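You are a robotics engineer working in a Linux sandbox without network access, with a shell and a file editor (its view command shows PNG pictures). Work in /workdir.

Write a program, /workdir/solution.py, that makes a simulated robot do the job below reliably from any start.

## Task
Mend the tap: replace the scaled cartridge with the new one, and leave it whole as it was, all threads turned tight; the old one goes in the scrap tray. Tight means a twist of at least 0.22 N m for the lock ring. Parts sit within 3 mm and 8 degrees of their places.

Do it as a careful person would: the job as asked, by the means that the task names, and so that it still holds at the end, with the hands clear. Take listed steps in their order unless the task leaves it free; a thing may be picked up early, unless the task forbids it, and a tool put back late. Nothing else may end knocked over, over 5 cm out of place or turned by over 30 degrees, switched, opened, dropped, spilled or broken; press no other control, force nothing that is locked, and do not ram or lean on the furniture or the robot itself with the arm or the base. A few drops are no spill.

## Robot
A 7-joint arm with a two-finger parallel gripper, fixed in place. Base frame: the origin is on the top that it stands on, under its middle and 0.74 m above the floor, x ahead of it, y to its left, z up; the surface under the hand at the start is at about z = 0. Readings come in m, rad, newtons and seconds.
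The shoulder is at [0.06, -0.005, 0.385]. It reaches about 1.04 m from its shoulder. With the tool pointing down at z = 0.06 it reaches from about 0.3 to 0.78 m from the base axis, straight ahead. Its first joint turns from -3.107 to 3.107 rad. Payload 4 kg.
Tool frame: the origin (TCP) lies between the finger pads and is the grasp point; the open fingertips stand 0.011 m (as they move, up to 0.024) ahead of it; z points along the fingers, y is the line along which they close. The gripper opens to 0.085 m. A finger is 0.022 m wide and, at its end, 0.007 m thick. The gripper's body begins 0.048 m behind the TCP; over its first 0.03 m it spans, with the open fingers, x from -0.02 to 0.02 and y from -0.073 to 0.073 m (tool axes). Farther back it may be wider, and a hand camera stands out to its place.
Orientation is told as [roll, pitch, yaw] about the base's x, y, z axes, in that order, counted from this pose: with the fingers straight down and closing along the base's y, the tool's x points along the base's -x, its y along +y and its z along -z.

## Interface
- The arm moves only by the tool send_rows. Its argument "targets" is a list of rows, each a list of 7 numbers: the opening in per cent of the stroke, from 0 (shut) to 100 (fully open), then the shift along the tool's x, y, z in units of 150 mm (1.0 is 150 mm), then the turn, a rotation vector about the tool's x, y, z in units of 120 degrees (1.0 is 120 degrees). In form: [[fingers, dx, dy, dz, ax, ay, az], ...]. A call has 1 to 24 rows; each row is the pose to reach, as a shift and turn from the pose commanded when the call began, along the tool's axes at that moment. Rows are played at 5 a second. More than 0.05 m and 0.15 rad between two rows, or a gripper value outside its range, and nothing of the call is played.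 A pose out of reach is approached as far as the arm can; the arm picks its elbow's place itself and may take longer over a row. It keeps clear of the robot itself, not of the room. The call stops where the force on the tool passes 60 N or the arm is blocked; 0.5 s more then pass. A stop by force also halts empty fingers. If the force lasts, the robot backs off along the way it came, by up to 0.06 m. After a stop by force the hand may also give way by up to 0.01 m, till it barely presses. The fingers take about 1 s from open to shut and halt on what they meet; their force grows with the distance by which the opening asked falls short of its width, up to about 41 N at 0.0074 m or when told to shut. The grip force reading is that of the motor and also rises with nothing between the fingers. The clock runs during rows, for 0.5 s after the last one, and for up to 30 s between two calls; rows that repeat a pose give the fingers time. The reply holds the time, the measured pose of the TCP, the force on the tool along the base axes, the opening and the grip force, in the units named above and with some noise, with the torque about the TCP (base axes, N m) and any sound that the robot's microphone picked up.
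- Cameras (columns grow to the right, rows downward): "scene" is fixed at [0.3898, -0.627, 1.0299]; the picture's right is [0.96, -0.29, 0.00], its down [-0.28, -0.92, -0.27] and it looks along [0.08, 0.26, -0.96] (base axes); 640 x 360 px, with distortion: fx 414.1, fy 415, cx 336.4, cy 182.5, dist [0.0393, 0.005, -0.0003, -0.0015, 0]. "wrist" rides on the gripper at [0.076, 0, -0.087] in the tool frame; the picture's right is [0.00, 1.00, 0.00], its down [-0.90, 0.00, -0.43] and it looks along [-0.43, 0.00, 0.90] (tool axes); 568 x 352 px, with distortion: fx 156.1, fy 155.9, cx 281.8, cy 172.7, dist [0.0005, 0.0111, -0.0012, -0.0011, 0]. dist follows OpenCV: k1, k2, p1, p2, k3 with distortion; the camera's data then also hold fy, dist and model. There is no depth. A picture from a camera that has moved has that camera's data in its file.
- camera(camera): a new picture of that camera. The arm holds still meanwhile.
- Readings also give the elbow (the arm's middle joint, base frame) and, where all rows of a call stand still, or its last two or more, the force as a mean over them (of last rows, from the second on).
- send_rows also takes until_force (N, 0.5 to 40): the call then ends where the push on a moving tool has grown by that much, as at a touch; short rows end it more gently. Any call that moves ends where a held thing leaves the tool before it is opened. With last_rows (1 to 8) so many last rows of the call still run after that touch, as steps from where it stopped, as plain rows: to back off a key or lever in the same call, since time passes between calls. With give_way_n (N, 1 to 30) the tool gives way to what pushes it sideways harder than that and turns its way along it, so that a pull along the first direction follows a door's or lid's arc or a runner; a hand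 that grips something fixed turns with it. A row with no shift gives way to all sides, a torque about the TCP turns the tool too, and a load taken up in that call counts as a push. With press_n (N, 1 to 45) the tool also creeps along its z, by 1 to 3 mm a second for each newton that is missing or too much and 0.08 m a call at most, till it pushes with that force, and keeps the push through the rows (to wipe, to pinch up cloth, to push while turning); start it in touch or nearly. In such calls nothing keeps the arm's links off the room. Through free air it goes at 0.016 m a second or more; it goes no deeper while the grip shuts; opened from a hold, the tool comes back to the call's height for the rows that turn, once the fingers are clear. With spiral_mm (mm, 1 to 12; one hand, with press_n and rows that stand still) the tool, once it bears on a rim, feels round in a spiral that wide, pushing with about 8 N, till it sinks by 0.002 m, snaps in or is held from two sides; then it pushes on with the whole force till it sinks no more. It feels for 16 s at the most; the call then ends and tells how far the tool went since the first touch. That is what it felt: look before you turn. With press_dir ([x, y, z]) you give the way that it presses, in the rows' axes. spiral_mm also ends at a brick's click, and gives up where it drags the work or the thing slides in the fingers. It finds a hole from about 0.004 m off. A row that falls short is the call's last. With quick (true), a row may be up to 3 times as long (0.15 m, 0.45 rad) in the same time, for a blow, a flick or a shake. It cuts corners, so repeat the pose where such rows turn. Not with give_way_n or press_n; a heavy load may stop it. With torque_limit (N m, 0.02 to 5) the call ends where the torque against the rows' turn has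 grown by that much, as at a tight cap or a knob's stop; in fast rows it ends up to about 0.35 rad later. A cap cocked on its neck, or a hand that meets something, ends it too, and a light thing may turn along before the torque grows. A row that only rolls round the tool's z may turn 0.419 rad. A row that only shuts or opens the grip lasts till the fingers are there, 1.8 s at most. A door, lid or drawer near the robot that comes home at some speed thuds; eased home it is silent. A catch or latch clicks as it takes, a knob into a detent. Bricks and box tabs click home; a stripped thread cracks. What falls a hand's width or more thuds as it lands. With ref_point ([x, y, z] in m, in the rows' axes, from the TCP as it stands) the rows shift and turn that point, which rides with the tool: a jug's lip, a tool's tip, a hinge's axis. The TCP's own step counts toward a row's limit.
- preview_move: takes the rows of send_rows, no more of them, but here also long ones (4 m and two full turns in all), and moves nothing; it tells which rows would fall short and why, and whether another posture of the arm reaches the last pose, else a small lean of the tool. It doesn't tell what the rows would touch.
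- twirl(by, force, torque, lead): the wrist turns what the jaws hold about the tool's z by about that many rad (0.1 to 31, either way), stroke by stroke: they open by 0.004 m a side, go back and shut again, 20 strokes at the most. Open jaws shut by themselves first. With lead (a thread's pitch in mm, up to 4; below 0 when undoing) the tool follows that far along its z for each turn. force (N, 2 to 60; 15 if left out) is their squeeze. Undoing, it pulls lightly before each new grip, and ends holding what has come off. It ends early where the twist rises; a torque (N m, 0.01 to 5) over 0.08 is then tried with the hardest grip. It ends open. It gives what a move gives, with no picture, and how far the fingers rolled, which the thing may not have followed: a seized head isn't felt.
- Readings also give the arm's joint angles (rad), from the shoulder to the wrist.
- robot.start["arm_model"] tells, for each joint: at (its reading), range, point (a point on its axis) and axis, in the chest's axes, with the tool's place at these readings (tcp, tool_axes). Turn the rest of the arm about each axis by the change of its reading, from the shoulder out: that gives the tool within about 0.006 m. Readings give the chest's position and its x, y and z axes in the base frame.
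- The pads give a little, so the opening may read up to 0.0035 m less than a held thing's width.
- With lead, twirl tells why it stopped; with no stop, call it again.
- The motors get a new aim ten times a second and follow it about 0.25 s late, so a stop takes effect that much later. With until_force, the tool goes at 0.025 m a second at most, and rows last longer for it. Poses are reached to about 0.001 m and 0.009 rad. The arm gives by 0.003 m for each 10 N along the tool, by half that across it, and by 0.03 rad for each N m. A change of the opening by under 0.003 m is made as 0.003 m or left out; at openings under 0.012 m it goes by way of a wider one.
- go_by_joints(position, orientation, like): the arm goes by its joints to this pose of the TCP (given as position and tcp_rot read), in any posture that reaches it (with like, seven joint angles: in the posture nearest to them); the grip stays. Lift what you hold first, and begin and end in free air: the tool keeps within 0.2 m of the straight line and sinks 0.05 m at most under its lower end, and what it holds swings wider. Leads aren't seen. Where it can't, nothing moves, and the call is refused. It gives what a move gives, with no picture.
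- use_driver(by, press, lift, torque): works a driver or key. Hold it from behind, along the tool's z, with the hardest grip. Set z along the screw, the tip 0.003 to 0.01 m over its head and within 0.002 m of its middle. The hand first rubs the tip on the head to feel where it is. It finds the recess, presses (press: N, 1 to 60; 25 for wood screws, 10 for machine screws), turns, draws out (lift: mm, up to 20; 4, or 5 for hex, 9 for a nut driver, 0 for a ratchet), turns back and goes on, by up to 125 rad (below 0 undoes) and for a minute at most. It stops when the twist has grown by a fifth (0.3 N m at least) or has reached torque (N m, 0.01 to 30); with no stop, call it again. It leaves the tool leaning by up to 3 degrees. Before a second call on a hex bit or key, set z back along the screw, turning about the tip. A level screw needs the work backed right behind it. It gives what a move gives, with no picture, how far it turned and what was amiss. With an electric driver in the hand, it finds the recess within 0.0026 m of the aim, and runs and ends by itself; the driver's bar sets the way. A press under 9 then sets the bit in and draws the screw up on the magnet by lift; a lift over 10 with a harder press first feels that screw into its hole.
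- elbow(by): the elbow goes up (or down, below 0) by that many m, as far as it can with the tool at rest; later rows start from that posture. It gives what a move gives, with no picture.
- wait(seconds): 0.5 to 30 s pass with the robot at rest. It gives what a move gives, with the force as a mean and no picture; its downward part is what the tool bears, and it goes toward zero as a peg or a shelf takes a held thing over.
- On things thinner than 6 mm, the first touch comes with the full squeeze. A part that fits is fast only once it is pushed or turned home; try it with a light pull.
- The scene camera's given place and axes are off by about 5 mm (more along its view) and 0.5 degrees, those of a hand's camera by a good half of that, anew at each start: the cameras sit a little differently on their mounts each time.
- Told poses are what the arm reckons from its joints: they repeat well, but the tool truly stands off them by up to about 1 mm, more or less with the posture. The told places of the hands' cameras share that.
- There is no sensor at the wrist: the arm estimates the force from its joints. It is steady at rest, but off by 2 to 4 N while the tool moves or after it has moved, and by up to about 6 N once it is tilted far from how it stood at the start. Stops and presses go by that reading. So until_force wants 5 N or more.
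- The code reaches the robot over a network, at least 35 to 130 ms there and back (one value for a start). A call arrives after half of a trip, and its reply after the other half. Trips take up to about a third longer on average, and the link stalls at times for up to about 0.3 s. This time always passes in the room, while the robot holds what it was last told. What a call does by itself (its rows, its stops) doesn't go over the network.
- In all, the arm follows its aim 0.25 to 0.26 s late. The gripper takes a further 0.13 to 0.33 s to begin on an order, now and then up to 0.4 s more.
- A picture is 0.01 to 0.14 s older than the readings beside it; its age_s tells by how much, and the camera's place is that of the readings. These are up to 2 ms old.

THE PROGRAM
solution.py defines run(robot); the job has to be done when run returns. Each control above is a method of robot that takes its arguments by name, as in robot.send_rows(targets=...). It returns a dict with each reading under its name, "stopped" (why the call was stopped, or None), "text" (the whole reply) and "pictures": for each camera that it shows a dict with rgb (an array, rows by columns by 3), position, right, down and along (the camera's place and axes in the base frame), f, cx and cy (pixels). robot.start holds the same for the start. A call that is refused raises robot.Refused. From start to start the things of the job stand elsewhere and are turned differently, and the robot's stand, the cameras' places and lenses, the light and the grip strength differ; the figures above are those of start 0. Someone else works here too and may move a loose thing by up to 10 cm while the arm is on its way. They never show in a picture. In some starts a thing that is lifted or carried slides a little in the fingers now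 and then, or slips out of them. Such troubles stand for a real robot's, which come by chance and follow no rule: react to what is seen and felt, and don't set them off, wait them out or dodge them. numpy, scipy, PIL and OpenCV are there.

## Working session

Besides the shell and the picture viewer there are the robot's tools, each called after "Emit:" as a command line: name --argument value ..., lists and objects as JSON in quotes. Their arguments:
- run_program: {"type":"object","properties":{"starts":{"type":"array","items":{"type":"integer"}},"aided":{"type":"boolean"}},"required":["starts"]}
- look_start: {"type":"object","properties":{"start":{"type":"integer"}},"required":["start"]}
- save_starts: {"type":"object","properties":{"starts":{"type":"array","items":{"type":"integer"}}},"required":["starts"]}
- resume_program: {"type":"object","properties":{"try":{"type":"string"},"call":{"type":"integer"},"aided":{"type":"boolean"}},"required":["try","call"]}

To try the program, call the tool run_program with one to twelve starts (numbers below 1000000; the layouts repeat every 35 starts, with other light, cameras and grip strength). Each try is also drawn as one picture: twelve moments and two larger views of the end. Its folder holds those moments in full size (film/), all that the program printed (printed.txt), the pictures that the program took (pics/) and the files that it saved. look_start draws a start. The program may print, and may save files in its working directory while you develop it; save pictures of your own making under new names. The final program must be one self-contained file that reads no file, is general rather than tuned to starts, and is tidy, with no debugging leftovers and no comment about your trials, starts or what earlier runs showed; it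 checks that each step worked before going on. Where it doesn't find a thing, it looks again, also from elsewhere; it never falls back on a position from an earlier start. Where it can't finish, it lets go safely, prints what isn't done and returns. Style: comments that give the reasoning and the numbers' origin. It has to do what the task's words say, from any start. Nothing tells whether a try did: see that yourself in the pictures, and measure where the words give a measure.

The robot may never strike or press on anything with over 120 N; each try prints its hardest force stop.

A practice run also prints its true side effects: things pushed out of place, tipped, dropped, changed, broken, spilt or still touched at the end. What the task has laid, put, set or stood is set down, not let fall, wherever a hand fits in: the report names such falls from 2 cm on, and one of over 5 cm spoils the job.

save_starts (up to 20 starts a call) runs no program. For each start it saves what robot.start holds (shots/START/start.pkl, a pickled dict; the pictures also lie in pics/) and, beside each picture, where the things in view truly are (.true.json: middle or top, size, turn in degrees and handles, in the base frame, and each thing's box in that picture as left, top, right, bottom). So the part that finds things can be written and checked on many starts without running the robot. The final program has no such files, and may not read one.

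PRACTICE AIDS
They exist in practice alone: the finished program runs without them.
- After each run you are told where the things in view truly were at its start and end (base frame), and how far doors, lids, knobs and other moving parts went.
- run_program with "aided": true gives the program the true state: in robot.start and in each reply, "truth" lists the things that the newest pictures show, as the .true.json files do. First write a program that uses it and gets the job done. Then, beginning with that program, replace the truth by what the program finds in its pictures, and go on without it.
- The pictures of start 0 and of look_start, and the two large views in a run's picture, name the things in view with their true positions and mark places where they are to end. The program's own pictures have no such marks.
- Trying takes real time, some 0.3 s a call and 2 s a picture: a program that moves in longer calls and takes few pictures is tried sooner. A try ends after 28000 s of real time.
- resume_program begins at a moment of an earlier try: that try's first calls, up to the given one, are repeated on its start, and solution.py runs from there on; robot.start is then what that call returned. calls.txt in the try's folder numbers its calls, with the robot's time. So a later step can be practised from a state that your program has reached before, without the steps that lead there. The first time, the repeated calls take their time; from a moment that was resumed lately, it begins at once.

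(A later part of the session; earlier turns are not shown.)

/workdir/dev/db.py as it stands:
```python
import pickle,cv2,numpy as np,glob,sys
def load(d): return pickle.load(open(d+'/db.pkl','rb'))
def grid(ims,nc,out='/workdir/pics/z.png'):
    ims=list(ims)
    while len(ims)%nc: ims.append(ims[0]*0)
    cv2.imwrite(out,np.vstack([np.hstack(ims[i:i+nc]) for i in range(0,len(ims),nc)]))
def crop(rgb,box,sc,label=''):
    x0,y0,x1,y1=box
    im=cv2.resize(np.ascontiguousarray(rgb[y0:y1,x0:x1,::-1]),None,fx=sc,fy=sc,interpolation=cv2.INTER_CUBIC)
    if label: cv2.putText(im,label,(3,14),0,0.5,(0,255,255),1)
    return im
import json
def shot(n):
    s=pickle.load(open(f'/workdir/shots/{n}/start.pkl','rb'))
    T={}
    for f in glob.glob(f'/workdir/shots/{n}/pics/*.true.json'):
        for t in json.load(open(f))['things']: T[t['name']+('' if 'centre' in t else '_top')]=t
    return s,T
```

```bash
cd /workdir && cat dev/src/24_rig.py dev/src/30_bench.py dev/src/40_hand.py
```

```text
def box_outline(view, middle, yaw, levels, spacing):
    """Outline of stacked boxes from this view: on each side the level (half sizes, z) that stands out most."""
    points, outward = [], []
    for side in range(4):
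        normal = at(heading(yaw + side * np.pi / 2), 0)
        along, eye = np.cross(UP, normal), (view.origin - at(middle, 0)) @ normal
        half, z = max(levels, key=lambda level: (level[0][side % 2] - eye) / (view.origin[2] - level[1]))
        length = half[1 - side % 2] - 0.01
        line = at(middle, z) + half[side % 2] * normal + np.arange(-length, length, spacing)[:, None] * along
        points.append(np.stack([line, line + 1e-4 * along], 1))
        outward.append(np.tile(normal, (len(line), 1)))
    return np.concatenate(points), np.concatenate(outward)


class Outline:
    """The edges of the plinth or the board as found in one view, kept in the thing's own axes."""

    def __init__(self, view, pose, middle, levels, spacing, contrast, reach):
        turn = spin(pose[2])
        points, outward = box_outline(view, pose[:2] + middle * turn[:2, 0], pose[2], levels, spacing)
        pixels, normals, slope = find_edges(view, points, outward, reach, np.array(contrast))
        good = slope > 4
        self.view, self.pixels, self.normals = view, pixels[good], normals[good]
        self.points = (points[good, 0] - at(pose, 0)) @ turn

    def misses(self, pose):
        return np.sum((self.view.project(at(pose, 0) + self.points @ spin(pose[2]).T) - self.pixels) * self.normals, 1)


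def plinth_outline(view, tap, reach):
    return Outline(view, tap, PLINTH_X, PLINTH_EDGES, 0.006, (0.5, 0.0, -0.5), reach)


def board_outline(view, board, reach):
    return Outline(view, board, 0.0, BOARD_EDGES, 0.02, (-1.3, 1.0, 0.3), reach)


def fit_plinth(view, tap):
    """The tap's (x, y, yaw) from its plinth in one view, or None; of some 130 edge points 75 or more agree."""
    for reach in (6, 3, 2):
        outline, last = plinth_outline(view, tap, reach), tap
        tap = least_squares(lambda pose: np.r_[damped(outline.misses(pose), reach / 4), (pose - last) / 0.01],
                            tap, x_scale=0.001).x
    return tap if np.sum(abs(outline.misses(tap)) < 0.7) > 40 else None


class Rig:
    """Where the hand's camera really sits. Its told place is off by some 3 mm, the job needs under 1."""

    def __init__(self, view, p, R):
        self.place = (view.told_origin - p) @ R     # as told, in the tool's axes
        self.axes = view.told_axes @ R
        self.offset = np.zeros(3)                   # between told camera and told TCP, in the base's axes
        self.mount = np.zeros(6)                    # true against told: shift and turn in the camera's axes

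    def apply(self, view, opening):
        origin, R = view.told_origin - self.offset, view.told_axes.T @ self.axes
        view.hand = origin - R @ self.place, R, opening
        view.origin = origin + self.mount[:3] @ view.told_axes
        view.axes = Rotation.from_rotvec(self.mount[3:]).as_matrix() @ view.told_axes
        return view

    def calibrate(self, shots, tap, board):
        """From (view, TCP, tool axes) all round the whole tap: the mount, then (tap, board) as x, y, yaw.

        The dots close by fix the camera's shift, the plinth and the board further off its turn."""
        views = [view for view, _, _ in shots]
        design = np.concatenate([np.column_stack([R, np.eye(3)[:, :2]]) for _, _, R in shots])
        told = np.linalg.lstsq(design, np.concatenate([view.told_origin - p for view, p, _ in shots]), rcond=None)[0]
        self.place, self.offset = told[:3], at(told[3:], 0)
        self.axes = Rotation.from_matrix([view.told_axes @ R for view, _, R in shots]).mean().as_matrix()
        dots = []
        for view in views:
            score, *pair = find_dots(self.apply(view, STROKE), tap[:2], 0.02, HUB_Z)
            if score > DOTS_CLEAR:
                dots.append((view, view.project(np.array([at(dot, HUB_Z) for dot in pair]))))
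        if len(dots) < 3:
            return None

        def dot_misses(pose):
            both = at(pose, HUB_Z) + np.array([[*DOTS, 0], [DOTS[0], -DOTS[1], 0]]) @ spin(pose[2]).T
            return np.concatenate([(view.project(both) - pixels).ravel() for view, pixels in dots])

        def misses(x):
            self.mount = x[:6]
            for view in views:
                self.apply(view, STROKE)
            edges = [plinth.misses(x[6:9]) for plinth in plinths] + [rim.misses(x[9:]) for rim in rims]
            return np.r_[damped(np.concatenate(edges), reach / 4), 5 * dot_misses(x[6:9]), x[:3] / 0.006, x[3:6] / 0.01]

        x = np.r_[self.mount, tap, board]
        for reach in (6, 4, 2, 2):
            plinths = [plinth_outline(view, x[6:9], reach) for view in views]
            rims = [board_outline(view, x[9:], reach) for view in views]
            x = least_squares(misses, x, x_scale=0.001, max_nfev=8).x
            misses(x)
        say('cal', x[:3] * 1000, np.degrees(x[3:6]), self.offset * 1000, x[6:9], 'dots', len(dots), dot_misses(x[6:9]).std())  #D
        return (x[6:9], x[9:]) if np.sqrt(np.mean(dot_misses(x[6:9]) ** 2)) < 0.6 else None


@dataclass(eq=False)
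class Part:
    """One of the tap's parts. Heights on the tap are those of its foot."""
    name: str
    shape: Shape
    radius: float
    height: float
    width: float                # the opening that reads when it is gripped
    tips: float                 # how far over its foot the fingertips grip it
    sides: int                  # in how many directions it can be gripped
    entry: float                # from here down it is a close fit on the tap
    seat: float                 # here it is home
    proud: float = 0.0          # by this much it rests higher till it is snapped or screwed home
    pointer: object = None      # finds its yaw, unless it is round
    handle: float = 0.0         # length of its handle along -x
    foot: np.ndarray = None
    yaw: float = 0.0
    on_tap: bool = True

    @property
    def wide(self):
        """An opening that passes it with 12 mm to spare on each side."""
        return 2 * self.radius + 0.024

    @property
    def rests(self):
        """Whether it lies on the tap as deep as it goes by its own weight, or deeper."""
        return self.on_tap and self.foot[2] < self.seat + self.proud + 0.003

    def grasp(self, foot, R):
        """The TCP for a grip with these tool axes: the pads meet the part's axis 8 mm from their tips,
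        and the lower corner of a leaning finger, 11 mm off its middle, is at the height `tips`."""
        lean = abs(lean_of(R))
        pads = foot + UP * (self.tips + 0.011 * np.sin(lean) + 0.008 * np.cos(lean))
        return pads - (finger_lead(self.width) - 0.008) * R[:, 2]


@dataclass
class Hold:
    """A part in the fingers: its foot and its axes in the tool's."""
    part: Part
    foot: np.ndarray
    axes: np.ndarray

    def pose(self, foot, yaw):
        """The tool's pose that has the part upright at this place and yaw."""
        R = spin(yaw) @ self.axes.T
        return foot - R @ self.foot, R


def hand_posts(opening, hold=None):
    """The hand and its load as upright posts: the middle of each one's lower end (tool axes), its radius."""
    posts = [(0, 0, -0.048, 0.045), (0.076, 0, -0.07, 0.035), (0.07, 0, -0.15, 0.045)]     # palm and camera
    for side in (-1, 1):
        posts += [(0, side * (opening / 2 + 0.0035), finger_lead(opening), 0.012),
                  (0, side * (opening / 2 + 0.014), -0.008, 0.016), (0, side * 0.055, -0.035, 0.022)]
    if hold:
        posts.append((*hold.foot, hold.part.radius))
        posts += [(*(hold.foot + hold.axes @ [-x, 0, 0.02]), 0.012) for x in np.arange(0.035, hold.part.handle, 0.02)]
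    return np.array(posts, float)


class Bench:
    """What stands where; the board, the tap and the tray as (x, y, yaw)."""

    def __init__(self, parts):
        self.parts = parts
        self.board = self.tap = self.tray = None

    def spot(self, along, across):
        return self.board[:2] + spin(self.board[2])[:2, :2] @ [along, across]

    def blocks(self, but=None):
        """All that stands up from the board as rounded blocks: x, y, yaw, half sizes, rounding, top."""
        axis, yaw = self.tap[:2], self.tap[2]
        blocks = [(*(axis + PLINTH_X * heading(yaw)), yaw, *PLINTH_HALF, 0, PLINTH_TOP),
                  (*(axis - 0.07 * heading(yaw)), yaw, 0.07, 0, 0.025, NECK_TOP)]       # column and spout
        if self.tray is not None:
            blocks.append((*self.tray, TRAY_HALF[1], TRAY_HALF[1], 0, 0.04))
        for part in self.parts:
            if part is not but and part.foot is not None:
                top, half = part.foot[2] + part.height, part.handle / 2
                blocks += [(*part.foot[:2], 0, 0, 0, part.radius, top),
                           (*(part.foot[:2] - half * heading(part.yaw)), part.yaw, half, 0, 0.008, top)]
        return np.array(blocks, float)

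    def room(self, p, R, posts, blocks):
        """The least gap between these posts, with the tool in this pose, and the blocks."""
        x, y, z = (p + posts[:, :3] @ R.T).T[..., None]
        radius = posts[:, 3:]
        low = z - radius * abs(R[2, 0])
        bx, by, yaw, length, width, rounding, top = blocks.T
        along = abs((x - bx) * np.cos(yaw) + (y - by) * np.sin(yaw)) - length
        across = abs((y - by) * np.cos(yaw) - (x - bx) * np.sin(yaw)) - width
        gaps = np.maximum(np.hypot(np.maximum(along, 0), np.maximum(across, 0)) - rounding - radius, low - top)
        # Beside the board the leaflet, 0.265 high, leans away from 0.19 off its middle line; other things lie lower.
        aside = abs((y - self.board[1]) * np.cos(self.board[2]) - (x - self.board[0]) * np.sin(self.board[2]))
        return min(gaps.min(), np.maximum(0.19 + 0.3 * low - aside - radius, low - 0.27).min())

    def ground(self, places):
        """The height of what a loose part would stand on at these places."""
        tap = (places[..., :2] - self.tap[:2]) @ spin(self.tap[2])[:2, :2] - [PLINTH_X, 0]
        z = np.where(np.all(abs(tap) < PLINTH_HALF - 0.01, -1), PLINTH_TOP, BOARD_Z)
        if self.tray is not None:
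            z = np.where(np.linalg.norm(places[..., :2] - self.tray[:2], axis=-1) < TRAY_HALF[0], TRAY_FLOOR, z)
        return z

    def tap_top(self):
        return max([NECK_TOP] + [part.foot[2] + part.height for part in self.parts
                                 if part.on_tap and part.foot is not None])


SEEN = 0.5          # a part scores 0.55 to 0.95 in a search, other things stay below
FITS = 0.4          # of a part's edges 0.5 and more are found where it is, 0.36 at most elsewhere
ALL_TURNS = around(720)
UPRIGHT = [0.003, 0.003, 0.003, 1e-4, 1e-4, 1e-4]   # slack of a fit that only shifts the part


def pick(options, score, what):
    """The option that scores best; none may be out of reach."""
    scores = [score(*option) for option in options]
    if max(scores) == -np.inf:
        raise Trouble(f"the hand cannot get at {what}")
    return options[int(np.argmax(scores))]


class Hand:
    """Goes about the bench, looks, takes parts up and stands them down."""

    def __init__(self, robot, bench):
        self.robot, self.bench, self.arm = robot, bench, Arm(robot)
        self.rig = Rig(View(robot.start["pictures"]["wrist"]), self.arm.p, self.arm.R)
        self.hold = None

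    def look(self):
        return self.rig.apply(View(self.robot.camera(camera="wrist")["pictures"]["wrist"]), self.arm.opening)

    def comfort(self, p, R, posts, blocks, enough=0.025):
        """How well a pose suits: the room round the hand, up to `enough`, and the arm's ease."""
        ease = self.arm.ease(p, R)
        room = self.bench.room(p, R, posts, blocks) if ease > -np.inf else 0.0
        return min(room, enough) + ease if room > 0 else -np.inf

    def go(self, p, R):
        """Up, across at the lowest height that clears everything, and down to this pose."""
        arm = self.arm
        arm.resync()
        level = max(arm.p[2], p[2])
        if self.bench.tap is not None:
            posts, blocks = hand_posts(arm.opening, self.hold), self.bench.blocks()
            while level < TRAVEL_Z and any(self.bench.room(*pose, posts, blocks) < 0.018
                                           for pose in arm.route(at(arm.p, level), at(p, level), R)):
                level = min(level + 0.02, TRAVEL_Z)
        # A hand that starts higher than it need be sinks on the way, where the arm reaches farther.
        end = min(level, max(p[2], TRAVEL_Z))
        arrived = level < arm.p[2] + 0.002 or arm.line(at(arm.p, level))
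        arrived = arrived and arm.play(arm.route(at(arm.p, level), at(p, end), R))
        arrived = arrived and arm.line(p, R)
        self.check_hold()
        if not arrived and np.linalg.norm(arm.p - p) > 0.005:
            say('go failed', p, arm.p, arm.reply["text"][:300])  #D
            raise Trouble("the arm was stopped on its way")

    def check_hold(self):
        """Raise if the part is no longer in the fingers; it is then believed to be where they lost it."""
        if self.hold and abs(self.arm.opening - self.hold.part.width) > 0.004:
            part = self.hold.part
            self.forget_hold()
            raise Trouble(f"the {part.name} slipped out of the fingers")

    def forget_hold(self):
        part, arm = self.hold.part, self.arm
        part.foot, part.yaw = arm.p + arm.R @ self.hold.foot, yaw_of(arm.R @ self.hold.axes)
        part.on_tap = apart(part.foot, self.bench.tap) < 0.012
        self.hold = None

    def grip(self, part):
        """Shut the fingers on the part; their opening tells whether it is between them."""
        arm = self.arm
        arm.open_to(0.0)
        say('grip', part.name, arm.opening, arm.reply["grasp_force"])  #D
        if abs(arm.opening - part.width) > 0.004:
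            arm.open_to(part.wide)
            raise Trouble(f"the fingers missed the {part.name}")

    def take_hold(self, part):
        """Note how the gripped part lies in the hand; the fingers have drawn it to their middle."""
        arm = self.arm
        foot, axes = (part.foot - arm.p) @ arm.R * [1, 0, 1], arm.R.T @ spin(part.yaw)
        if part.sides == 4:     # a square stem is turned square to the pads
            axes = arm.R.T @ spin(yaw_of(arm.R) + np.pi / 2 * np.round((part.yaw - yaw_of(arm.R)) / (np.pi / 2)))
        self.hold, part.foot, part.on_tap = Hold(part, foot, axes), None, False

    def lift(self, height, step):
        """Lift the held part straight up till its foot is at this height."""
        arm = self.arm
        arm.rise(max(height - (arm.p + arm.R @ self.hold.foot)[2], 0), step=step, rest=1)
        self.check_hold()

    def let_go(self):
        """Open, and rise till the fingertips are over the part."""
        part, arm = self.hold.part, self.arm
        self.forget_hold()
        arm.open_to(part.wide)
        arm.resync()
        arm.line(at(arm.p, part.foot[2] + part.height + 0.035), step=0.015)

    def close_in(self, p, R):
        """Bring the open fingers down round a part, feeling for anything in their way."""
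        arm = self.arm
        if not arm.line(p, R, step=0.004, until_force=10) and not arm.line(p, R, step=0.002, until_force=7):
            raise Trouble("the fingers met something on their way down")
        arm.settle(p, R)

    def overhead(self, xy, z, R):
        """The TCP at the height z that puts the camera straight over xy."""
        return at(xy[:2] - (R @ self.rig.place)[:2], z)

    def look_down(self, xy, z):
        """A picture from straight over a place, with the TCP at the height z or as little above as will do."""
        posts, blocks = hand_posts(self.arm.opening, self.hold), self.bench.blocks()
        axes = [self.arm.wound(xy, winding, lean) for winding in around(12) for lean in (0.0, 0.3)]
        poses = [(self.overhead(xy, z + more, R), R) for R in axes for more in (0.0, 0.05, 0.12)]
        self.go(*pick(poses, lambda p, R: self.comfort(p, R, posts, blocks) - 0.2 * p[2], "a place to look from"))
        return self.look()

    def scan(self, near, finder, what):
        """Look along the board, first near the given place, till finder(view, place) gives something."""
        arm = self.arm
        places = sorted((self.bench.spot(along, 0) for along in (-0.3, -0.1, 0.1, 0.3)), key=lambda xy: apart(xy, near))
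        for winding in (0.0, 1.6, -1.6):
            for xy in [near[:2]] + places:
                R = arm.wound(xy, winding)
                p = self.overhead(xy, TRAVEL_Z, R)
                self.go(at(arm.shoulder[:2] + np.clip(arm.radius(p), 0.32, 0.66) * heading(arm.bearing(p)), p[2]), R)
                found = finder(self.look(), xy)
                if found is not None:
                    return found
        raise Trouble(f"{what} is nowhere to be seen")

    def spot_part(self, part, view, near, half, pitch):
        """Where within `half` of a place the view shows the part standing, or None."""
        bench = self.bench
        places = at(near, 0) + square_grid(half, pitch)
        places[:, 2] = bench.ground(places)
        taken = [bench.tap] + [other.foot for other in bench.parts if other is not part and other.foot is not None]
        free = np.all([np.linalg.norm(places[:, :2] - place[:2], axis=1) > 0.03 for place in taken], 0)
        if not free.any():
            return None
        middle, R = at(near, BOARD_Z), spin(part.yaw)
        score, foot = part.shape.search(view, middle, R, places[free] - middle)
        foot, _, share = part.shape.fit([view], foot, R, [0.003, 0.003, 1e-4, 1e-4, 1e-4, 1e-4])
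        say('spot', part.name, foot, round(score, 2), round(share, 2))  #D
        return foot if score > SEEN and share > FITS else None

    def seek(self, part, near):
        """Search the whole board for a loose part."""
        part.foot = self.scan(near, lambda view, xy: self.spot_part(part, view, xy, 0.15, 0.003), f"the {part.name}")
        part.on_tap = False

    def find(self, part):
        """Find a loose part from close above, wherever it has got to, and give that view."""
        for _ in range(5):
            view = self.look_down(part.foot, part.foot[2] + part.height + 0.04)
            foot = self.spot_part(part, view, part.foot, 0.07, 0.002)
            if foot is None:
                self.seek(part, part.foot)
                continue
            moved, part.foot = apart(foot, part.foot), foot
            if moved < 0.012:
                if part.pointer:
                    score, part.yaw = part.pointer([view], foot, np.eye(3), ALL_TURNS)
                    say('pointer', round(score, 2), np.degrees(part.yaw))  #D
                return view
        raise Trouble(f"the {part.name} does not stay where it is seen")

    def fetch(self, part, home):
        """Take a loose part up, if possible with a grip that can also bring it to the foot and yaw `home`."""
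        arm, bench = self.arm, self.bench

        def score(twist, lean):
            R, there = attitude(part.yaw + twist, lean), attitude(home[1] + twist, lean)
            onward = max(arm.ease(part.grasp(home[0], there), there), -1.0)
            return self.comfort(part.grasp(part.foot, R), R, hand_posts(part.wide), bench.blocks(but=part)) + onward

        for _ in range(5):
            arm.open_to(part.wide)
            views = [self.find(part)]
            grips = [(twist, lean) for twist in around(part.sides) for lean in (0.0, 0.15, 0.3, 0.45, 0.6)]
            twist, lean = pick(grips, score, f"the {part.name}")
            R = attitude(part.yaw + twist, lean)
            say('fetch', part.name, 'twist', np.degrees(twist), 'lean', lean, 'winding', arm.winding(part.foot, R))  #D
            # Someone may move it as the hand comes near, so it is seen again from over it and from round it.
            self.go(part.grasp(part.foot + UP * (part.height - part.tips + 0.008), R), R)
            if not self.still_there(part, views):
                continue
            self.close_in(part.grasp(part.foot, R), R)
            if self.still_there(part, views):
                arm.settle(part.grasp(part.foot, R), R)
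                self.grip(part)
                self.take_hold(part)
                self.lift(bench.ground(arm.p) + 0.03, 0.005)
                return
        raise Trouble(f"the {part.name} keeps moving")

    def still_there(self, part, views):
        """Take one more view and refine the part's place with it, unless it shows that the part has moved."""
        view, R = self.look(), spin(part.yaw)
        score, seen = part.shape.search(view, part.foot, R, square_grid(0.02, 0.001))
        say('again', part.name, round(score, 2), (seen - part.foot) * 1000)  #D
        if score < 0.3 or apart(seen, part.foot) > 0.0035:
            return False
        views.append(view)
        before = part.foot  #D
        part.foot, _, share = part.shape.fit(views, part.foot, R, UPRIGHT)
        say('   joint', (part.foot - before) * 1000, part.foot, round(share, 2))  #D
        return True

    def regard(self, view):
        """See how the part lies in the hand now: it may have slid down, turned, or tipped between the pads."""
        hold, part = self.hold, self.hold.part
        tcp, R, _ = view.hand
        foot, axes = tcp + R @ hold.foot, R @ hold.axes
        score, foot = part.shape.search(view, foot, axes, np.outer(np.arange(-0.012, 0.0025, 0.0005), UP), 8.0)
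        if part.handle:
            axes = axes @ spin(part.pointer([view], foot, axes, np.arange(-0.4, 0.4, 0.008))[1])
        level = spin(yaw_of(R))
        foot, axes, share = part.shape.fit([view], foot, axes, [0.0004, 1e-4, 0.002, 1e-4, 0.03 if part.pointer else 0.005, 1e-4],
                                           level, part.tips + 0.008)
        say('regard', part.name, round(score, 2), round(share, 2), 'foot', (foot - tcp - R @ hold.foot) @ level * 1000,  #D
            'turn', np.degrees(Rotation.from_matrix(axes @ (R @ hold.axes).T).as_rotvec() @ level))  #D
        hold.foot, hold.axes = (foot - tcp) @ R, R.T @ axes

    def stand(self, foot, yaw):
        """Stand the held part down at a place, and let go only when it bears on the ground."""
        arm, hold = self.arm, self.hold
        self.go(*hold.pose(foot + 0.018 * UP, yaw))
        for _ in range(4):      # a stop in free air is the force reading's drift
            touched = arm.feel(0.03, 5.0, 0.0015)
            self.check_hold()
            gap = (arm.p + arm.R @ hold.foot)[2] - foot[2]
            say('stand', hold.part.name, touched, round(gap * 1000, 1))  #D
            if touched and (gap < 0.003 or arm.feel(0.003, 5.0)):
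                self.let_go()
                return
        raise Trouble(f"the {hold.part.name} found no ground")

    def park(self):
        """Stand the held part on a free place of the board, near the tap and easy to take it up from."""
        arm, bench, hold = self.arm, self.bench, self.hold
        posts, blocks = hand_posts(hold.part.wide, hold), bench.blocks()
        spots = [bench.spot(along, across) for along in np.arange(-0.38, 0.39, 0.02) for across in np.arange(-0.1, 0.11, 0.025)]
        places = [(at(xy, BOARD_Z), bench.board[2] + turn) for xy in spots if 0.34 < arm.radius(xy) < 0.66 for turn in around(8)]
        foot, yaw = pick(places, lambda foot, yaw: self.comfort(*hold.pose(foot, yaw), posts, blocks, 0.05)
                         - 0.04 * apart(foot, bench.tap), "a free place")
        say('park', hold.part.name, foot, 'room', bench.room(*hold.pose(foot, yaw), posts, blocks))  #D
        self.stand(foot, yaw)
        hold.part.foot = foot
        self.confirm_standing(hold.part)

    def confirm_standing(self, part):
        foot = self.spot_part(part, self.look(), part.foot, 0.01, 0.001)
        if foot is None:
            self.find(part)
        else:
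            part.foot = foot
```

```bash
cd /workdir && cat dev/src/50_job.py
```

```text
PITCH = 0.0015              # of the ring's thread, which is about three turns long
HALF_STROKE = 1.5           # the wrist turns the ring from this winding on one side to the other
# Where a part jams on its way onto the tap, it is tried again this far off: (x, y, yaw).
NUDGES = [(0, 0, 0)] + [(*(size * heading(angle)), turn) for size, turns in ((0.001, (0.05, -0.05)), (0.002, (0.11, -0.11)))
                        for angle, turn in zip(around(6), 3 * turns)]


class Job:
    """The mend, step by step."""

    def __init__(self, robot):
        self.lever = Part("lever", LEVER, 0.0234, 0.030, width=0.046, tips=0.0036, sides=2, entry=0.191, seat=0.1726,
                          proud=0.002, pointer=handle_turn, handle=0.085)
        self.shroud = Part("shroud", SHROUD, 0.0278, 0.027, width=0.0545, tips=0.003, sides=12, entry=0.163, seat=0.1447,
                           proud=0.002)
        self.ring = Part("lock ring", RING, 0.024, 0.0153, width=0.047, tips=0.0025, sides=12, entry=0.159, seat=0.1475,
                         proud=0.0045)
        self.old = Part("scaled cartridge", SCALED, 0.0175, 0.068, width=0.0237, tips=0.039, sides=12, entry=NECK_TOP,
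                        seat=0.1225)
        self.new = Part("new cartridge", CARTRIDGE, 0.0175, 0.068, width=0.0088, tips=0.0515, sides=4, entry=NECK_TOP,
                        seat=0.1225, pointer=lug_turn, on_tap=False)
        self.robot, self.bench = robot, Bench([self.lever, self.shroud, self.ring, self.old, self.new])
        self.hand = Hand(robot, self.bench)
        self.arm = self.hand.arm

    def steps(self):
        """(what it is, the part that it handles, how it is done), in the leaflet's order."""
        return [("find the tap", None, self.find_tap),
                ("find the tray and the new cartridge", None, self.find_others),
                ("take the lever off", self.lever, self.take_off),
                ("take the shroud off", self.shroud, self.take_off),
                ("take the lock ring off", self.ring, self.take_off),
                ("put the scaled cartridge in the tray", self.old, self.scrap),
                ("put the new cartridge in", self.new, self.put_on),
                ("screw the lock ring tight", self.ring, self.put_on),
                ("snap the shroud on", self.shroud, self.put_on),
                ("snap the lever on", self.lever, self.put_on)]

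    # ---- finding the kit

    def glimpses(self):
        """Views of the bench: those of the start, then new ones from ever other places."""
        yield View(self.robot.start["pictures"]["scene"])
        for bearing in (self.arm.bearing(self.arm.p), -1.5, -0.7, 0.0, 0.7, 1.5):
            xy = self.arm.shoulder[:2] + 0.42 * heading(bearing)
            self.hand.go(at(xy, 0.42), self.arm.wound(xy))
            yield self.hand.look()
            yield View(self.robot.camera(camera="scene")["pictures"]["scene"])

    def find_tap(self):
        """Find board and tap, and calibrate the hand's camera on them."""
        for view in self.glimpses():
            board = rough_board(view)
            plinth = None if board is None else rough_plinth(view, board)
            say('glimpse', board, plinth)  #D
            found = None if plinth is None else self.survey(board, plinth)
            if found is not None:
                self.bench.tap, self.bench.board = found
                for part in (self.lever, self.shroud, self.ring, self.old):
                    part.foot, part.yaw = at(self.bench.tap, part.seat), self.bench.tap[2]
                return
        raise Trouble("the tap is nowhere to be seen")

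    def survey(self, board, plinth):
        """Look at a supposed tap from above and from all round: (tap, board), or None if it is none."""
        arm, hand, shots = self.arm, self.hand, []

        def shoot(xy, z, winding):
            hand.go(at(xy, z), arm.wound(xy, winding))
            shots.append((hand.look(), arm.p, arm.R))
            return shots[-1][0]

        for winding in (0.0, 1.5, -1.5):    # glare can hide the lever's dots from one side
            view = shoot(plinth, 0.36, winding)
            nearer = rough_board(view)
            board = board if nearer is None else nearer
            seen = rough_plinth(view, board)
            if seen is None:
                continue
            plinth = seen
            score, red, blue = find_dots(view, plinth[:2], 0.05, HUB_Z)
            say('survey', board, plinth, round(score, 2))  #D
            if score > DOTS_CLEAR:
                break
        else:
            return None
        # The plinth gives the finer yaw, the dots tell which end of it is which.
        yaw = direction(red - blue) - np.pi / 2
        yaw += wrap(2 * (plinth[2] - yaw)) / 2
        tap = np.r_[(red + blue) / 2 - DOTS[0] * heading(yaw), yaw]
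        for z, winding in ((0.27, 0.77), (0.235, 2.3), (0.235, -0.77), (0.27, -2.3), (0.235, 0.0)):
            shoot(tap, z, winding)
        return hand.rig.calibrate(shots, tap, board)

    def find_others(self):
        """Both stand on the board behind the tap, so the search starts there."""
        behind = self.bench.tap[:2] + 0.2 * heading(self.bench.tap[2])
        self.find_tray(behind)
        self.hand.seek(self.new, behind)

    def find_tray(self, near):
        self.bench.tray = self.hand.scan(near, lambda view, _: rough_tray(view, self.bench.board), "the tray")
        say('tray', self.bench.tray)  #D

    def tap_moved(self, view):
        """Check by its plinth that the tap stands where it stood; if not, find it anew."""
        bench, old = self.bench, self.bench.tap

        def finder(view, _):
            plinth = rough_plinth(view, bench.board)
            if plinth is None:
                return None
            yaw = old[2] + wrap(2 * (plinth[2] - old[2])) / 2
            return fit_plinth(view, np.r_[plinth[:2] - PLINTH_X * heading(yaw), yaw])

        # One view of the plinth is good to 2 mm, so only more than that counts.
        tap = fit_plinth(view, old)
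        say('plinth', tap if tap is None else (tap - old) * 1000)  #D
        if tap is None or apart(tap, old) > 0.004:
            tap = self.hand.scan(old, finder, "the tap")
        if apart(tap, old) < 0.004:
            return False
        self.note_tap(tap)
        return True

    def note_tap(self, tap):
        """The tap stands loose and creeps a little under the work; what is on it goes along."""
        for part in self.bench.parts:
            if part.rests:
                part.foot, part.yaw = at(tap, part.foot[2]), tap[2]
        self.bench.tap = tap

    def measure(self, shape, low, high):
        """Where this shape is on the tap, its foot between two heights; None if it is not there.

        A view from straight above fixes x and y, one from beside that the height."""
        hand, bench = self.hand, self.bench
        z = bench.tap_top() + 0.042
        above = hand.look_down(bench.tap, z)
        hand.go(at(bench.tap, z), attitude(yaw_of(self.arm.R)))
        aside, R = hand.look(), spin(bench.tap[2])
        if self.tap_moved(aside):
            raise Trouble("the tap has been moved")
        score, foot = shape.search(above, at(bench.tap, low + 0.004), R, square_grid(0.008, 0.001))
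        score_aside, foot = shape.search(aside, foot, R, np.outer(np.arange(low, high, 0.001) - foot[2], UP))
        foot, _, share = shape.fit([above, aside], foot, R, UPRIGHT)
        say('measure', round(score, 2), round(score_aside, 2), round(share, 2), (foot[:2] - bench.tap[:2]) * 1000, round(foot[2], 4))  #D
        # Chrome scores less here than on the wood, since the plinth behind it is grey too.
        return foot if max(score, score_aside) > 0.33 and share > 0.33 else None

    def examine(self, part, above=0.012):
        """Find a part on the tap, up to `above` over its seat; False if it is not there."""
        say('examine', part.name)  #D
        foot = self.measure(SUNK if part is self.new else part.shape, part.seat - 0.004, part.seat + above)
        if foot is None:
            return False
        part.foot, part.on_tap = at(foot, max(foot[2], part.seat)), True
        if part.rests:      # the shroud's and the old cartridge's edges are too faint to give the axis
            faint = part in (self.shroud, self.old)
            self.note_tap(self.bench.tap if faint else np.r_[foot[:2], self.bench.tap[2]])
        return True

    # ---- taking apart

    def take(self, part, lean=0.0):
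        """Get the part into the hand, from the tap or from wherever it stands."""
        arm, hand, tap = self.arm, self.hand, self.bench.tap
        if hand.hold:
            return
        if not part.on_tap:
            hand.fetch(part, (at(tap, part.seat), tap[2]))
            return
        foot = part.foot
        axes = [(attitude(part.yaw + twist, lean),) for twist in around(part.sides)]
        R, = pick(axes, lambda R: arm.ease(part.grasp(foot, R), R), f"the {part.name}")
        if part is self.ring:
            R = arm.wound(tap, -HALF_STROKE)
        self.surround(part, R)
        if part is self.ring:
            self.unscrew()
        else:
            hand.grip(part)
        hand.take_hold(part)
        # Lever and shroud pop off at about 8 N; a slow start keeps the arm from jumping then.
        hand.lift(foot[2] + 0.012, 0.002)
        hand.lift(self.bench.tap_top() + 0.015, 0.008)
        say('off', part.name, arm.sounds)  #D

    def surround(self, part, R):
        """Put the open fingers round a part on the tap."""
        self.arm.open_to(part.wide)
        self.hand.go(part.grasp(part.foot + UP * (part.height - part.tips + 0.006), R), R)
        self.hand.close_in(part.grasp(part.foot, R), R)

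    def stroke(self, sense, push=0.0, **options):
        """Grip the ring anew and turn it half a turn along its thread, up for sense 1, down for -1.

        Gives whether the stroke ran to its end."""
        arm, ring, tap = self.arm, self.ring, self.bench.tap
        start = arm.wound(tap, -sense * HALF_STROKE)
        p = ring.grasp(at(tap, ring.foot[2]), start)
        arm.open_to(ring.wide)
        arm.resync()
        arm.play(arm.route(p, p, start))
        arm.settle(p, start)
        self.hand.grip(ring)
        rise = sense * PITCH * HALF_STROKE / np.pi
        whole = arm.line(arm.aim_p + (rise - push) * UP, arm.wound(tap, sense * HALF_STROKE), **options)
        ring.foot = at(tap, ring.foot[2] + PITCH * (arm.winding(tap, arm.R) + sense * HALF_STROKE) / (2 * np.pi))
        return whole

    def unscrew(self):
        """Turn the ring till a light pull lifts it, and keep hold of it."""
        arm, ring = self.arm, self.ring
        for _ in range(12):
            self.stroke(1)
            if ring.foot[2] > ring.seat + ring.proud - 0.001:
                # A ring that still holds keeps the arm back by all of the 3 mm, with about 10 N.
                before = arm.p[2]
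                arm.rise(0.003, rest=2)
                say('pull', round((arm.p[2] - before) * 1000, 1), arm.opening)  #D
                if arm.p[2] - before > 0.0018:
                    ring.foot = ring.foot + (arm.p[2] - before) * UP
                    return
                arm.rise(-0.003)
        arm.open_to(ring.wide)
        raise Trouble("the lock ring does not come off")

    def take_off(self, part):
        """Take a part off the tap and park it."""
        if part.on_tap:
            if not self.examine(part, 0.045):
                raise Trouble(f"the {part.name} is not seen on the tap")
            self.take(part)
            self.hand.park()

    def scrap(self, part):
        """Stand the old cartridge in the tray. For a far tray the hand leans, and grips it so from the first."""
        arm, hand, bench = self.arm, self.hand, self.bench

        def ease(lean):
            R = arm.wound(bench.tray, 0.0, lean)
            return arm.ease(part.grasp(at(bench.tray[:2] + 0.01 * heading(arm.bearing(bench.tray)), TRAY_FLOOR), R), R)

        lean = max((0.6, 0.45, 0.3, 0.15, 0.0), key=ease)
        self.take(part, lean)
        for _ in range(4):
            # It need not stand in the very middle: the tray has 30 mm to spare round it.
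            inward = -heading(arm.bearing(bench.tray))
            places = [(at(bench.tray[:2] + shift * inward, TRAY_FLOOR), yaw) for shift in (0, 0.01, 0.02) for yaw in around(24)]
            foot, yaw = pick(places, lambda foot, yaw: arm.ease(*hand.hold.pose(foot, yaw)) - apart(foot, bench.tray), "the tray")
            hand.go(*hand.hold.pose(foot + 0.05 * UP, yaw))
            tray = rough_tray(hand.look(), bench.board)
            say('tray', tray, 'lean', lean)  #D
            if tray is None:
                self.find_tray(bench.tray)
                continue
            moved, bench.tray = apart(tray, bench.tray), tray
            if moved < 0.012:
                break
        else:
            raise Trouble("the tray does not stay where it is seen")
        hand.stand(foot, yaw)
        hand.confirm_standing(part)
        if apart(part.foot, bench.tray) > 0.04:
            raise Trouble("the scaled cartridge is not in the tray")

    # ---- building up

    def put_on(self, part):
        """Bring a part to its seat on the tap and make it fast there."""
        hand, bench = self.hand, self.bench
        if part is self.new and not part.on_tap:
            neck = self.measure(NECK, BODY_TOP - 0.004, BODY_TOP + 0.004)
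            if neck is None:
                raise Trouble("the tap's empty neck is not seen")
            self.note_tap(np.r_[neck[:2], bench.tap[2]])
        if not part.rests:
            self.take(part)
            if self.arm.ease(*hand.hold.pose(at(bench.tap, part.seat), bench.tap[2])) == -np.inf:
                hand.park()        # it could be reached only with a grip that is no good at the tap
                self.take(part)
            self.lower(part)
            if not (self.examine(part) and part.rests):
                raise Trouble(f"the {part.name} does not sit down on the tap")
        if part is self.ring:
            self.tighten()
        elif part is not self.new:
            self.snap(part)

    def lower(self, part):
        """Thread the held part onto the tap till it rests there, and let go."""
        arm, hand, tap = self.arm, self.hand, self.bench.tap
        hold, rest = hand.hold, part.seat + part.proud

        def height():
            return (arm.p + arm.R @ hold.foot)[2]

        def aim(xy, z, turn=0.0):
            pose = hold.pose(at(xy, z), tap[2] + turn)
            arm.line(*pose)
            arm.settle(*pose, hold.foot)

        hand.go(*hold.pose(at(tap, self.bench.tap_top() + 0.018), tap[2]))
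        view = hand.look()
        hand.regard(view)
        if self.tap_moved(view):
            raise Trouble("the tap has been moved")
        aim(tap, height())
        arm.feel(height() - part.entry - 0.005, 8.0, 0.002)
        arm.sounds.clear()
        stops_inside = 0
        for tried, (dx, dy, turn) in enumerate(NUDGES):
            # Once it is in, the tap holds it sideways, and only its yaw is left to try.
            xy = (arm.p + arm.R @ hold.foot)[:2] if stops_inside else tap[:2] + [dx, dy]
            aim(xy, height() + 0.003 * bool(tried), turn if part.pointer else 0.0)
            say('  off', ((arm.p + arm.R @ hold.foot)[:2] - tap[:2]) * 1000)  #D
            touched = arm.feel(height() - rest + 0.015, 6.0)
            hand.check_hold()
            say('lower', part.name, round(dx * 1000, 1), round(dy * 1000, 1), turn, touched, round((height() - rest) * 1000, 1), arm.reply["contact_force"], arm.sounds)  #D
            stops_inside += height() < part.entry - 0.008
            # It may only seem high for having slid in the fingers; a look will tell, once it cannot fall.
            if height() < rest + 0.0035 or stops_inside > 3:
                if tried and part is self.lever:
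                    arm.line(R=spin(-turn) @ arm.aim_R)
                hand.let_go()
                return
        raise Trouble(f"the {part.name} jams on the tap")

    def snap(self, part):
        """Press a part home with the fingertips, since it would slide through a grip at the 25 N needed."""
        arm, hand, tap = self.arm, self.hand, self.bench.tap
        opening = 0.030 if part is self.shroud else 0.012      # on the shroud, astride the cartridge's collar
        home = part.seat + part.height + finger_lead(opening)
        arm.open_to(opening)
        for force in (30.0, 40.0):
            hand.go(at(tap, home + 0.008), arm.wound(tap))
            arm.feel(0.024, force, 0.0012)
            high = arm.p[2] - home
            say('press', part.name, round(high * 1000, 1), arm.reply["contact_force"], arm.sounds)  #D
            arm.resync()
            arm.rise(0.025, step=0.01)
            # It snaps audibly. The fingertips give its height to 1 mm, half of what it sinks in snapping.
            if high < (0.002 if "snap" in arm.sounds else 0.0005 if force > 30 else -np.inf):
                part.foot = at(tap, part.seat)
                return
        raise Trouble(f"the {part.name} does not snap home")

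    def tighten(self):
        """Screw the ring down till it bears with well over the 0.22 N m asked."""
        arm, ring, tap = self.arm, self.ring, self.bench.tap
        self.surround(ring, arm.wound(tap, HALF_STROKE))
        for _ in range(14):
            # The push of 1 mm, some 3 N, starts the thread.
            whole = self.stroke(-1, push=0.001, torque_limit=0.3)
            say('stroke', whole, round(arm.winding(tap, arm.R), 2), round(arm.twist, 2), round(ring.foot[2], 4), arm.sounds)  #D
            if (not whole or arm.twist > 0.25) and self.nip_up():
                break
        else:
            arm.open_to(ring.wide)
            raise Trouble("the lock ring does not get tight")
        arm.open_to(ring.wide)
        if not (self.examine(ring) and ring.foot[2] < ring.seat + 0.002):
            raise Trouble("the lock ring binds before it is home")

    def nip_up(self):
        """Turn on in small steps and tell whether the ring is tight; the torque stop also trips on noise.

        A free ring reads 0.16 N m at most in the mean. A weak grip slips at about 0.4 N m."""
        twists = []
        for _ in range(18):
            self.arm.line(R=spin(-0.02) @ self.arm.aim_R)
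            twists.append(self.arm.twist)
            if len(twists) > 2 and np.mean(twists[-3:]) > 0.55:
                break
        say('nip', np.round(twists, 2), self.arm.sounds)  #D
        return np.mean(twists[-3:]) > 0.55 or np.mean(twists[-8:]) > 0.32

    # ---- when things go wrong

    def recover(self, part):
        """Get the hand free, and find out where the part is now."""
        arm, hand = self.arm, self.hand
        arm.resync()
        if hand.hold:
            if apart(arm.p, self.bench.tap) < 0.03:
                hand.lift(self.bench.tap_top() + 0.015, 0.003)
            hand.park()
            return
        arm.open_to(STROKE)
        if part.on_tap and self.examine(part, 0.045):
            return
        hand.seek(part, part.foot)

    def attempt(self, what, part, action):
        """Do one step, and make good what goes wrong in it up to four times."""
        for left in range(4, -1, -1):
            try:
                if left < 4 and part:
                    self.recover(part)
                say('STEP', what)  #D
                return action(part) if part else action()
            except (Trouble, self.robot.Refused) as trouble:
                print(f"{what}: {trouble}")
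                if not left:
                    raise Trouble(str(trouble)) from None

    def withdraw(self):
        """Stand down what is held, and take the hand up and away from everything."""
        arm, hand = self.arm, self.hand
        try:
            if hand.hold:
                self.recover(hand.hold.part)
        except (Trouble, self.robot.Refused):
            if hand.hold:       # there is no good place, so it is set on whatever lies under it
                arm.feel(0.3, 6.0, 0.003)
        arm.open_to(STROKE)
        arm.resync()
        arm.line(at(arm.p, max(arm.p[2], 0.33)))


def run(robot):
    job = Job(robot)
    steps = job.steps()
    try:
        while steps:
            job.attempt(*steps[0])
            del steps[0]
        print("The tap is mended, and the scaled cartridge stands in the tray.")
    except Trouble:
        print("Not done: " + "; ".join(what for what, _, _ in steps) + ".")
    job.withdraw()
```

```bash
cd /workdir && cat dev/debug_tail.py dev/lib.py dev/ed.py dev/sum2.py dev/build.py; ls runs | tail -20
```

```text
# ---------------------------------------------------------------- development wrapper
import pickle, traceback, time
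np.set_printoptions(precision=4, suppress=True, linewidth=200)
_plain_run, _LOG, _S = run, None, {'clock': 0, 'pics': [], 'truth': {}}


def say(*a):
    print(f"{_S['clock']:.0f} #{len(_S['pics'])}", *a, file=_LOG, flush=True)


class Spy:
    def __init__(self, robot):
        self.robot, self.start, self.Refused = robot, robot.start, robot.Refused
        self.last = robot.start

    def __getattr__(self, name):
        def call(**k):
            rep = getattr(self.robot, name)(**k)
            if name == 'camera':
                P = dict(rep['pictures'][k['camera']])
                P['rgb'] = cv2.imencode('.png', P['rgb'])[1]
                P.update(opening=self.last['opening'], tcp=self.last['position'], rot=self.last['tcp_rot'], cam=k['camera'],
                         truth=rep.get('truth'))
                _S['pics'].append(P)
            else:
                self.last = rep
                _S['clock'] = rep['clock']
                why = rep['stopped'] or ''
                if why and 'as much as was asked' not in why and 'torque grew' not in why: say('  !stopped', why[:120])
                if 'out of reach' in rep['text']: say('  !short', rep['position'])
                for line in rep['text'].splitlines():
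                    if line.startswith('heard'): say('  !' + line[:80])
            if rep.get('truth') and name == 'camera':
                for t in rep['truth']:
                    if t['name'] in ('tap lever', 'dome shroud', 'lock ring', 'cartridge', 'scaled cartridge'):
                        now = (t['centre'], t['yaw'], t['tilt'])
                        if _S['truth'].get(t['name']) != now: say('      truth', t['name'], *now)
                        _S['truth'][t['name']] = now
            return rep
        return call


def run(robot):
    global _LOG
    import builtins
    _LOG = open('log.txt', 'w')
    jobs, make = [], Job.__init__
    Job.__init__ = lambda self, r: (jobs.append(self), make(self, r))[1]
    globals()['print'] = lambda *a, **k: builtins.print(*a, **k) if 'file' in k else (builtins.print(*a), say('PRINT', *a))
    try:
        _plain_run(Spy(robot))
    except Exception:
        print(traceback.format_exc()[-900:])
    finally:
        say('END cpu', round(time.process_time()))
        j = jobs[0]
        pickle.dump(dict(pics=_S['pics'], rig=j.hand.rig.__dict__, tap=j.bench.tap, board=j.bench.board, tray=j.bench.tray), open('db2.pkl', 'wb'))
import glob,sys
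sys.path.insert(0,'/workdir/dev')
from db import *
for f in sorted(glob.glob('/workdir/dev/src/[0-3]*.py')): exec(compile(open(f).read(),f,'exec'))
np.set_printoptions(precision=3,suppress=True,linewidth=170)
RUNS=['/workdir/runs/021_start0']+sorted(glob.glob('/workdir/runs/022_start*'),key=lambda s:int(s.split('start')[1]))
def truth(P): return {t['name']+('' if 'centre' in t else '_top'):t for t in P['truth']}
SH={'tap lever':LEVER,'dome shroud':SHROUD,'lock ring':RING,'cartridge':CARTRIDGE}
HT={'tap lever':.029,'dome shroud':.0263,'lock ring':.015,'cartridge':.068,'scaled cartridge':.068}
def tpose(P,name):
    t=truth(P).get(name)
    if t is None: return None
    y=np.radians(t['yaw']); off={'tap lever':(0.032,0),'cartridge':(0,0.0015),'scaled cartridge':(0,0.0015)}.get(name,(0,0))
    return np.array(t['centre'])+spin(y)@[*off,-HT[name]/2],y,t['tilt']
def mk(P,rig): return rig.apply(View(P),P['opening'])
def say(*a): print(*a)
def draw(v,shape,foot,R,sc=4,half=50,label=''):
    c=v.project(foot+R[:,2]*0.02).round().astype(int); x0,y0=np.clip(c-half,0,np.array(v.rgb.shape[1::-1])-2*half)
    im=crop(v.rgb.astype(np.uint8),(x0,y0,x0+2*half,y0+2*half),sc,label)
    for pts,o,con in shape.edges(v,foot,R):
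        P=foot+pts[:,0]@R.T
        for p in v.project(P[~v.behind_hand(P)]):
            q=((p-[x0,y0]+0.5)*sc-0.5); cv2.circle(im,tuple((q*16).astype(int)),14,(0,255,0),-1,cv2.LINE_AA,4)
    return im
def rigs():
    C={}
    for d,(r,tap,board) in pickle.load(open('/workdir/dev/cal.pkl','rb')).items():
        C[d]=Rig.__new__(Rig); C[d].__dict__.update(r,tap=tap,board=board)
    return C
def load2(d):
    """views (rig applied) of a debug run, indexed as the log's #n (1-based)"""
    D=pickle.load(open(d+'/db2.pkl','rb')); rig=Rig.__new__(Rig); rig.__dict__.update(D['rig']); V=[None]
    for P in D['pics']:
        P['rgb']=cv2.imdecode(P['rgb'],1); v=View(P)
        if P['cam']=='wrist': rig.apply(v,P['opening'])
        v.P=P; V.append(v)
    return V,D
def sub(p,a,b,n=1):
    p='/workdir/dev/src/'+p; s=open(p).read(); assert s.count(a)>=1,(p,a); open(p,'w').write(s.replace(a,b) if n==0 else s.replace(a,b,n))
def between(p,a,b,new):
    p='/workdir/dev/src/'+p; s=open(p).read(); i=s.index(a); j=s.index(b,i) if b else len(s); open(p,'w').write(s[:i]+new+s[j:])
import sys,re
for d in sys.argv[1:]:
    o=[]; step=''
    for l in open(d+'/log.txt'):
        w=l.split()
        if len(w)<3 or not w[1].startswith('#'): o.append(l.strip()); continue
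        t=' '.join(w[2:]); num=lambda s:[float(x) for x in re.findall(r'-?\d+\.?\d*(?:e-?\d+)?',s)]
        nm=lambda: re.search('lever|shroud|ring|new|scaled',t)[0][:3]
        if t.startswith('!stopped'): o.append(f'STOP[{w[1]} {t[20:62]}]')
        elif t.startswith('!short'): o.append('SHORT'+w[1])
        elif t.startswith('!heard') and not re.search('pop|snap',t): o.append(t[8:].upper())
        elif t.startswith('PRINT') and 'mended' not in t: o.append('<'+t[6:].split(': ')[-1][:50]+'>')
        elif t.startswith('stand'):
            if abs(num(t)[-1])>2 or 'False' in t: o.append(f'stand {nm()} {num(t)[-1]}')
        elif t.startswith('regard'):
            n=num(t)
            if n[1]<.45 or abs(n[2])>1 or abs(n[4])>2 or abs(n[6])>1.5 or abs(n[7])>2.5: o.append(f'reg{w[1]} {nm()} sh{n[1]} x{n[2]:.1f} z{n[4]:.1f} p{n[6]:.1f} y{n[7]:.1f}')
        elif t.startswith('lower'):
            n=num(t)
            if abs(n[3])>2.5 or n[0] or n[1] or 'False' in t: o.append(f'low {nm()} ({n[0]},{n[1]}) {n[3]}')
        elif t.startswith('pointer'):
            if num(t)[0]<.35: o.append(f'pointer{w[1]} {num(t)[0]}')
        elif t.startswith('again'):
            n=num(t)
            if n[0]<.5 or max(map(abs,n[1:]))>2.5: o.append(f'again{w[1]} {nm()} {n}')
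        elif t.startswith('fetch'):
            n=num(t)
            if n[1]: o.append(f'lean {nm()} {n[1]}')
        elif t.startswith('measure'):
            n=num(t)
            if max(n[:2])<.42 or n[2]<.45 or (max(abs(n[3]),abs(n[4]))>1 and step!='shr'): o.append(f'meas{w[1]} {step} {n[:3]} {n[3]:.1f},{n[4]:.1f}')
        elif t.startswith('examine'): step=nm()
        elif t.startswith('plinth'):
            if 'None' in t or max(map(abs,num(t)[:2]))>2.5: o.append(w[1]+t[:30])
        elif t.startswith('nip'):
            n=num(t); o.append(f'nip{len(n)}:{sum(n[-3:])/3:.2f}')
        elif t.startswith('press'):
            if 'snap' not in t or abs(num(t)[0])>1.2: o.append(f'press {nm()} {num(t)[0]} {"snap" in t}')
        elif t.startswith('spot'):
            n=num(t)
            if n[3]<.56 or n[4]<.48: o.append(f'spot{w[1]} {nm()} {n[3]} {n[4]}')
        elif t.startswith('cal') and num(t)[-1]>.25: o.append('cal %.2f'%num(t)[-1])
        elif t.startswith(('glimpse','survey')) and ('None' in t or (t[0]=='s' and num(t)[-1]<.1)): o.append(t[:7]+'?')
        elif t.startswith('END'): o.append(w[0]+'s')
    print(d.split('start')[1],'|','; '.join(o)[:int(__import__('os').environ.get('W',700))])
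"""python3 dev/build.py [final]: concatenate dev/src into solution.py (debug lines end in #D)."""
import glob,sys
src=''.join(open(f).read() for f in sorted(glob.glob('/workdir/dev/src/*.py')))
if 'final' in sys.argv: src=''.join(l for l in src.splitlines(True) if not l.rstrip().endswith('#D'))
else: src+=open('/workdir/dev/debug_tail.py').read()
compile(src,'solution.py','exec'); open('/workdir/solution.py','w').write(src); print(len(src.splitlines()),'lines')
022_start21
022_start25
022_start3
022_start32
022_start4
022_start6
023_start0
023_start19
024_start1
024_start10
024_start13
024_start14
024_start17
024_start2
024_start22
024_start32
024_start5
024_start7
024_start8
024_start9
```

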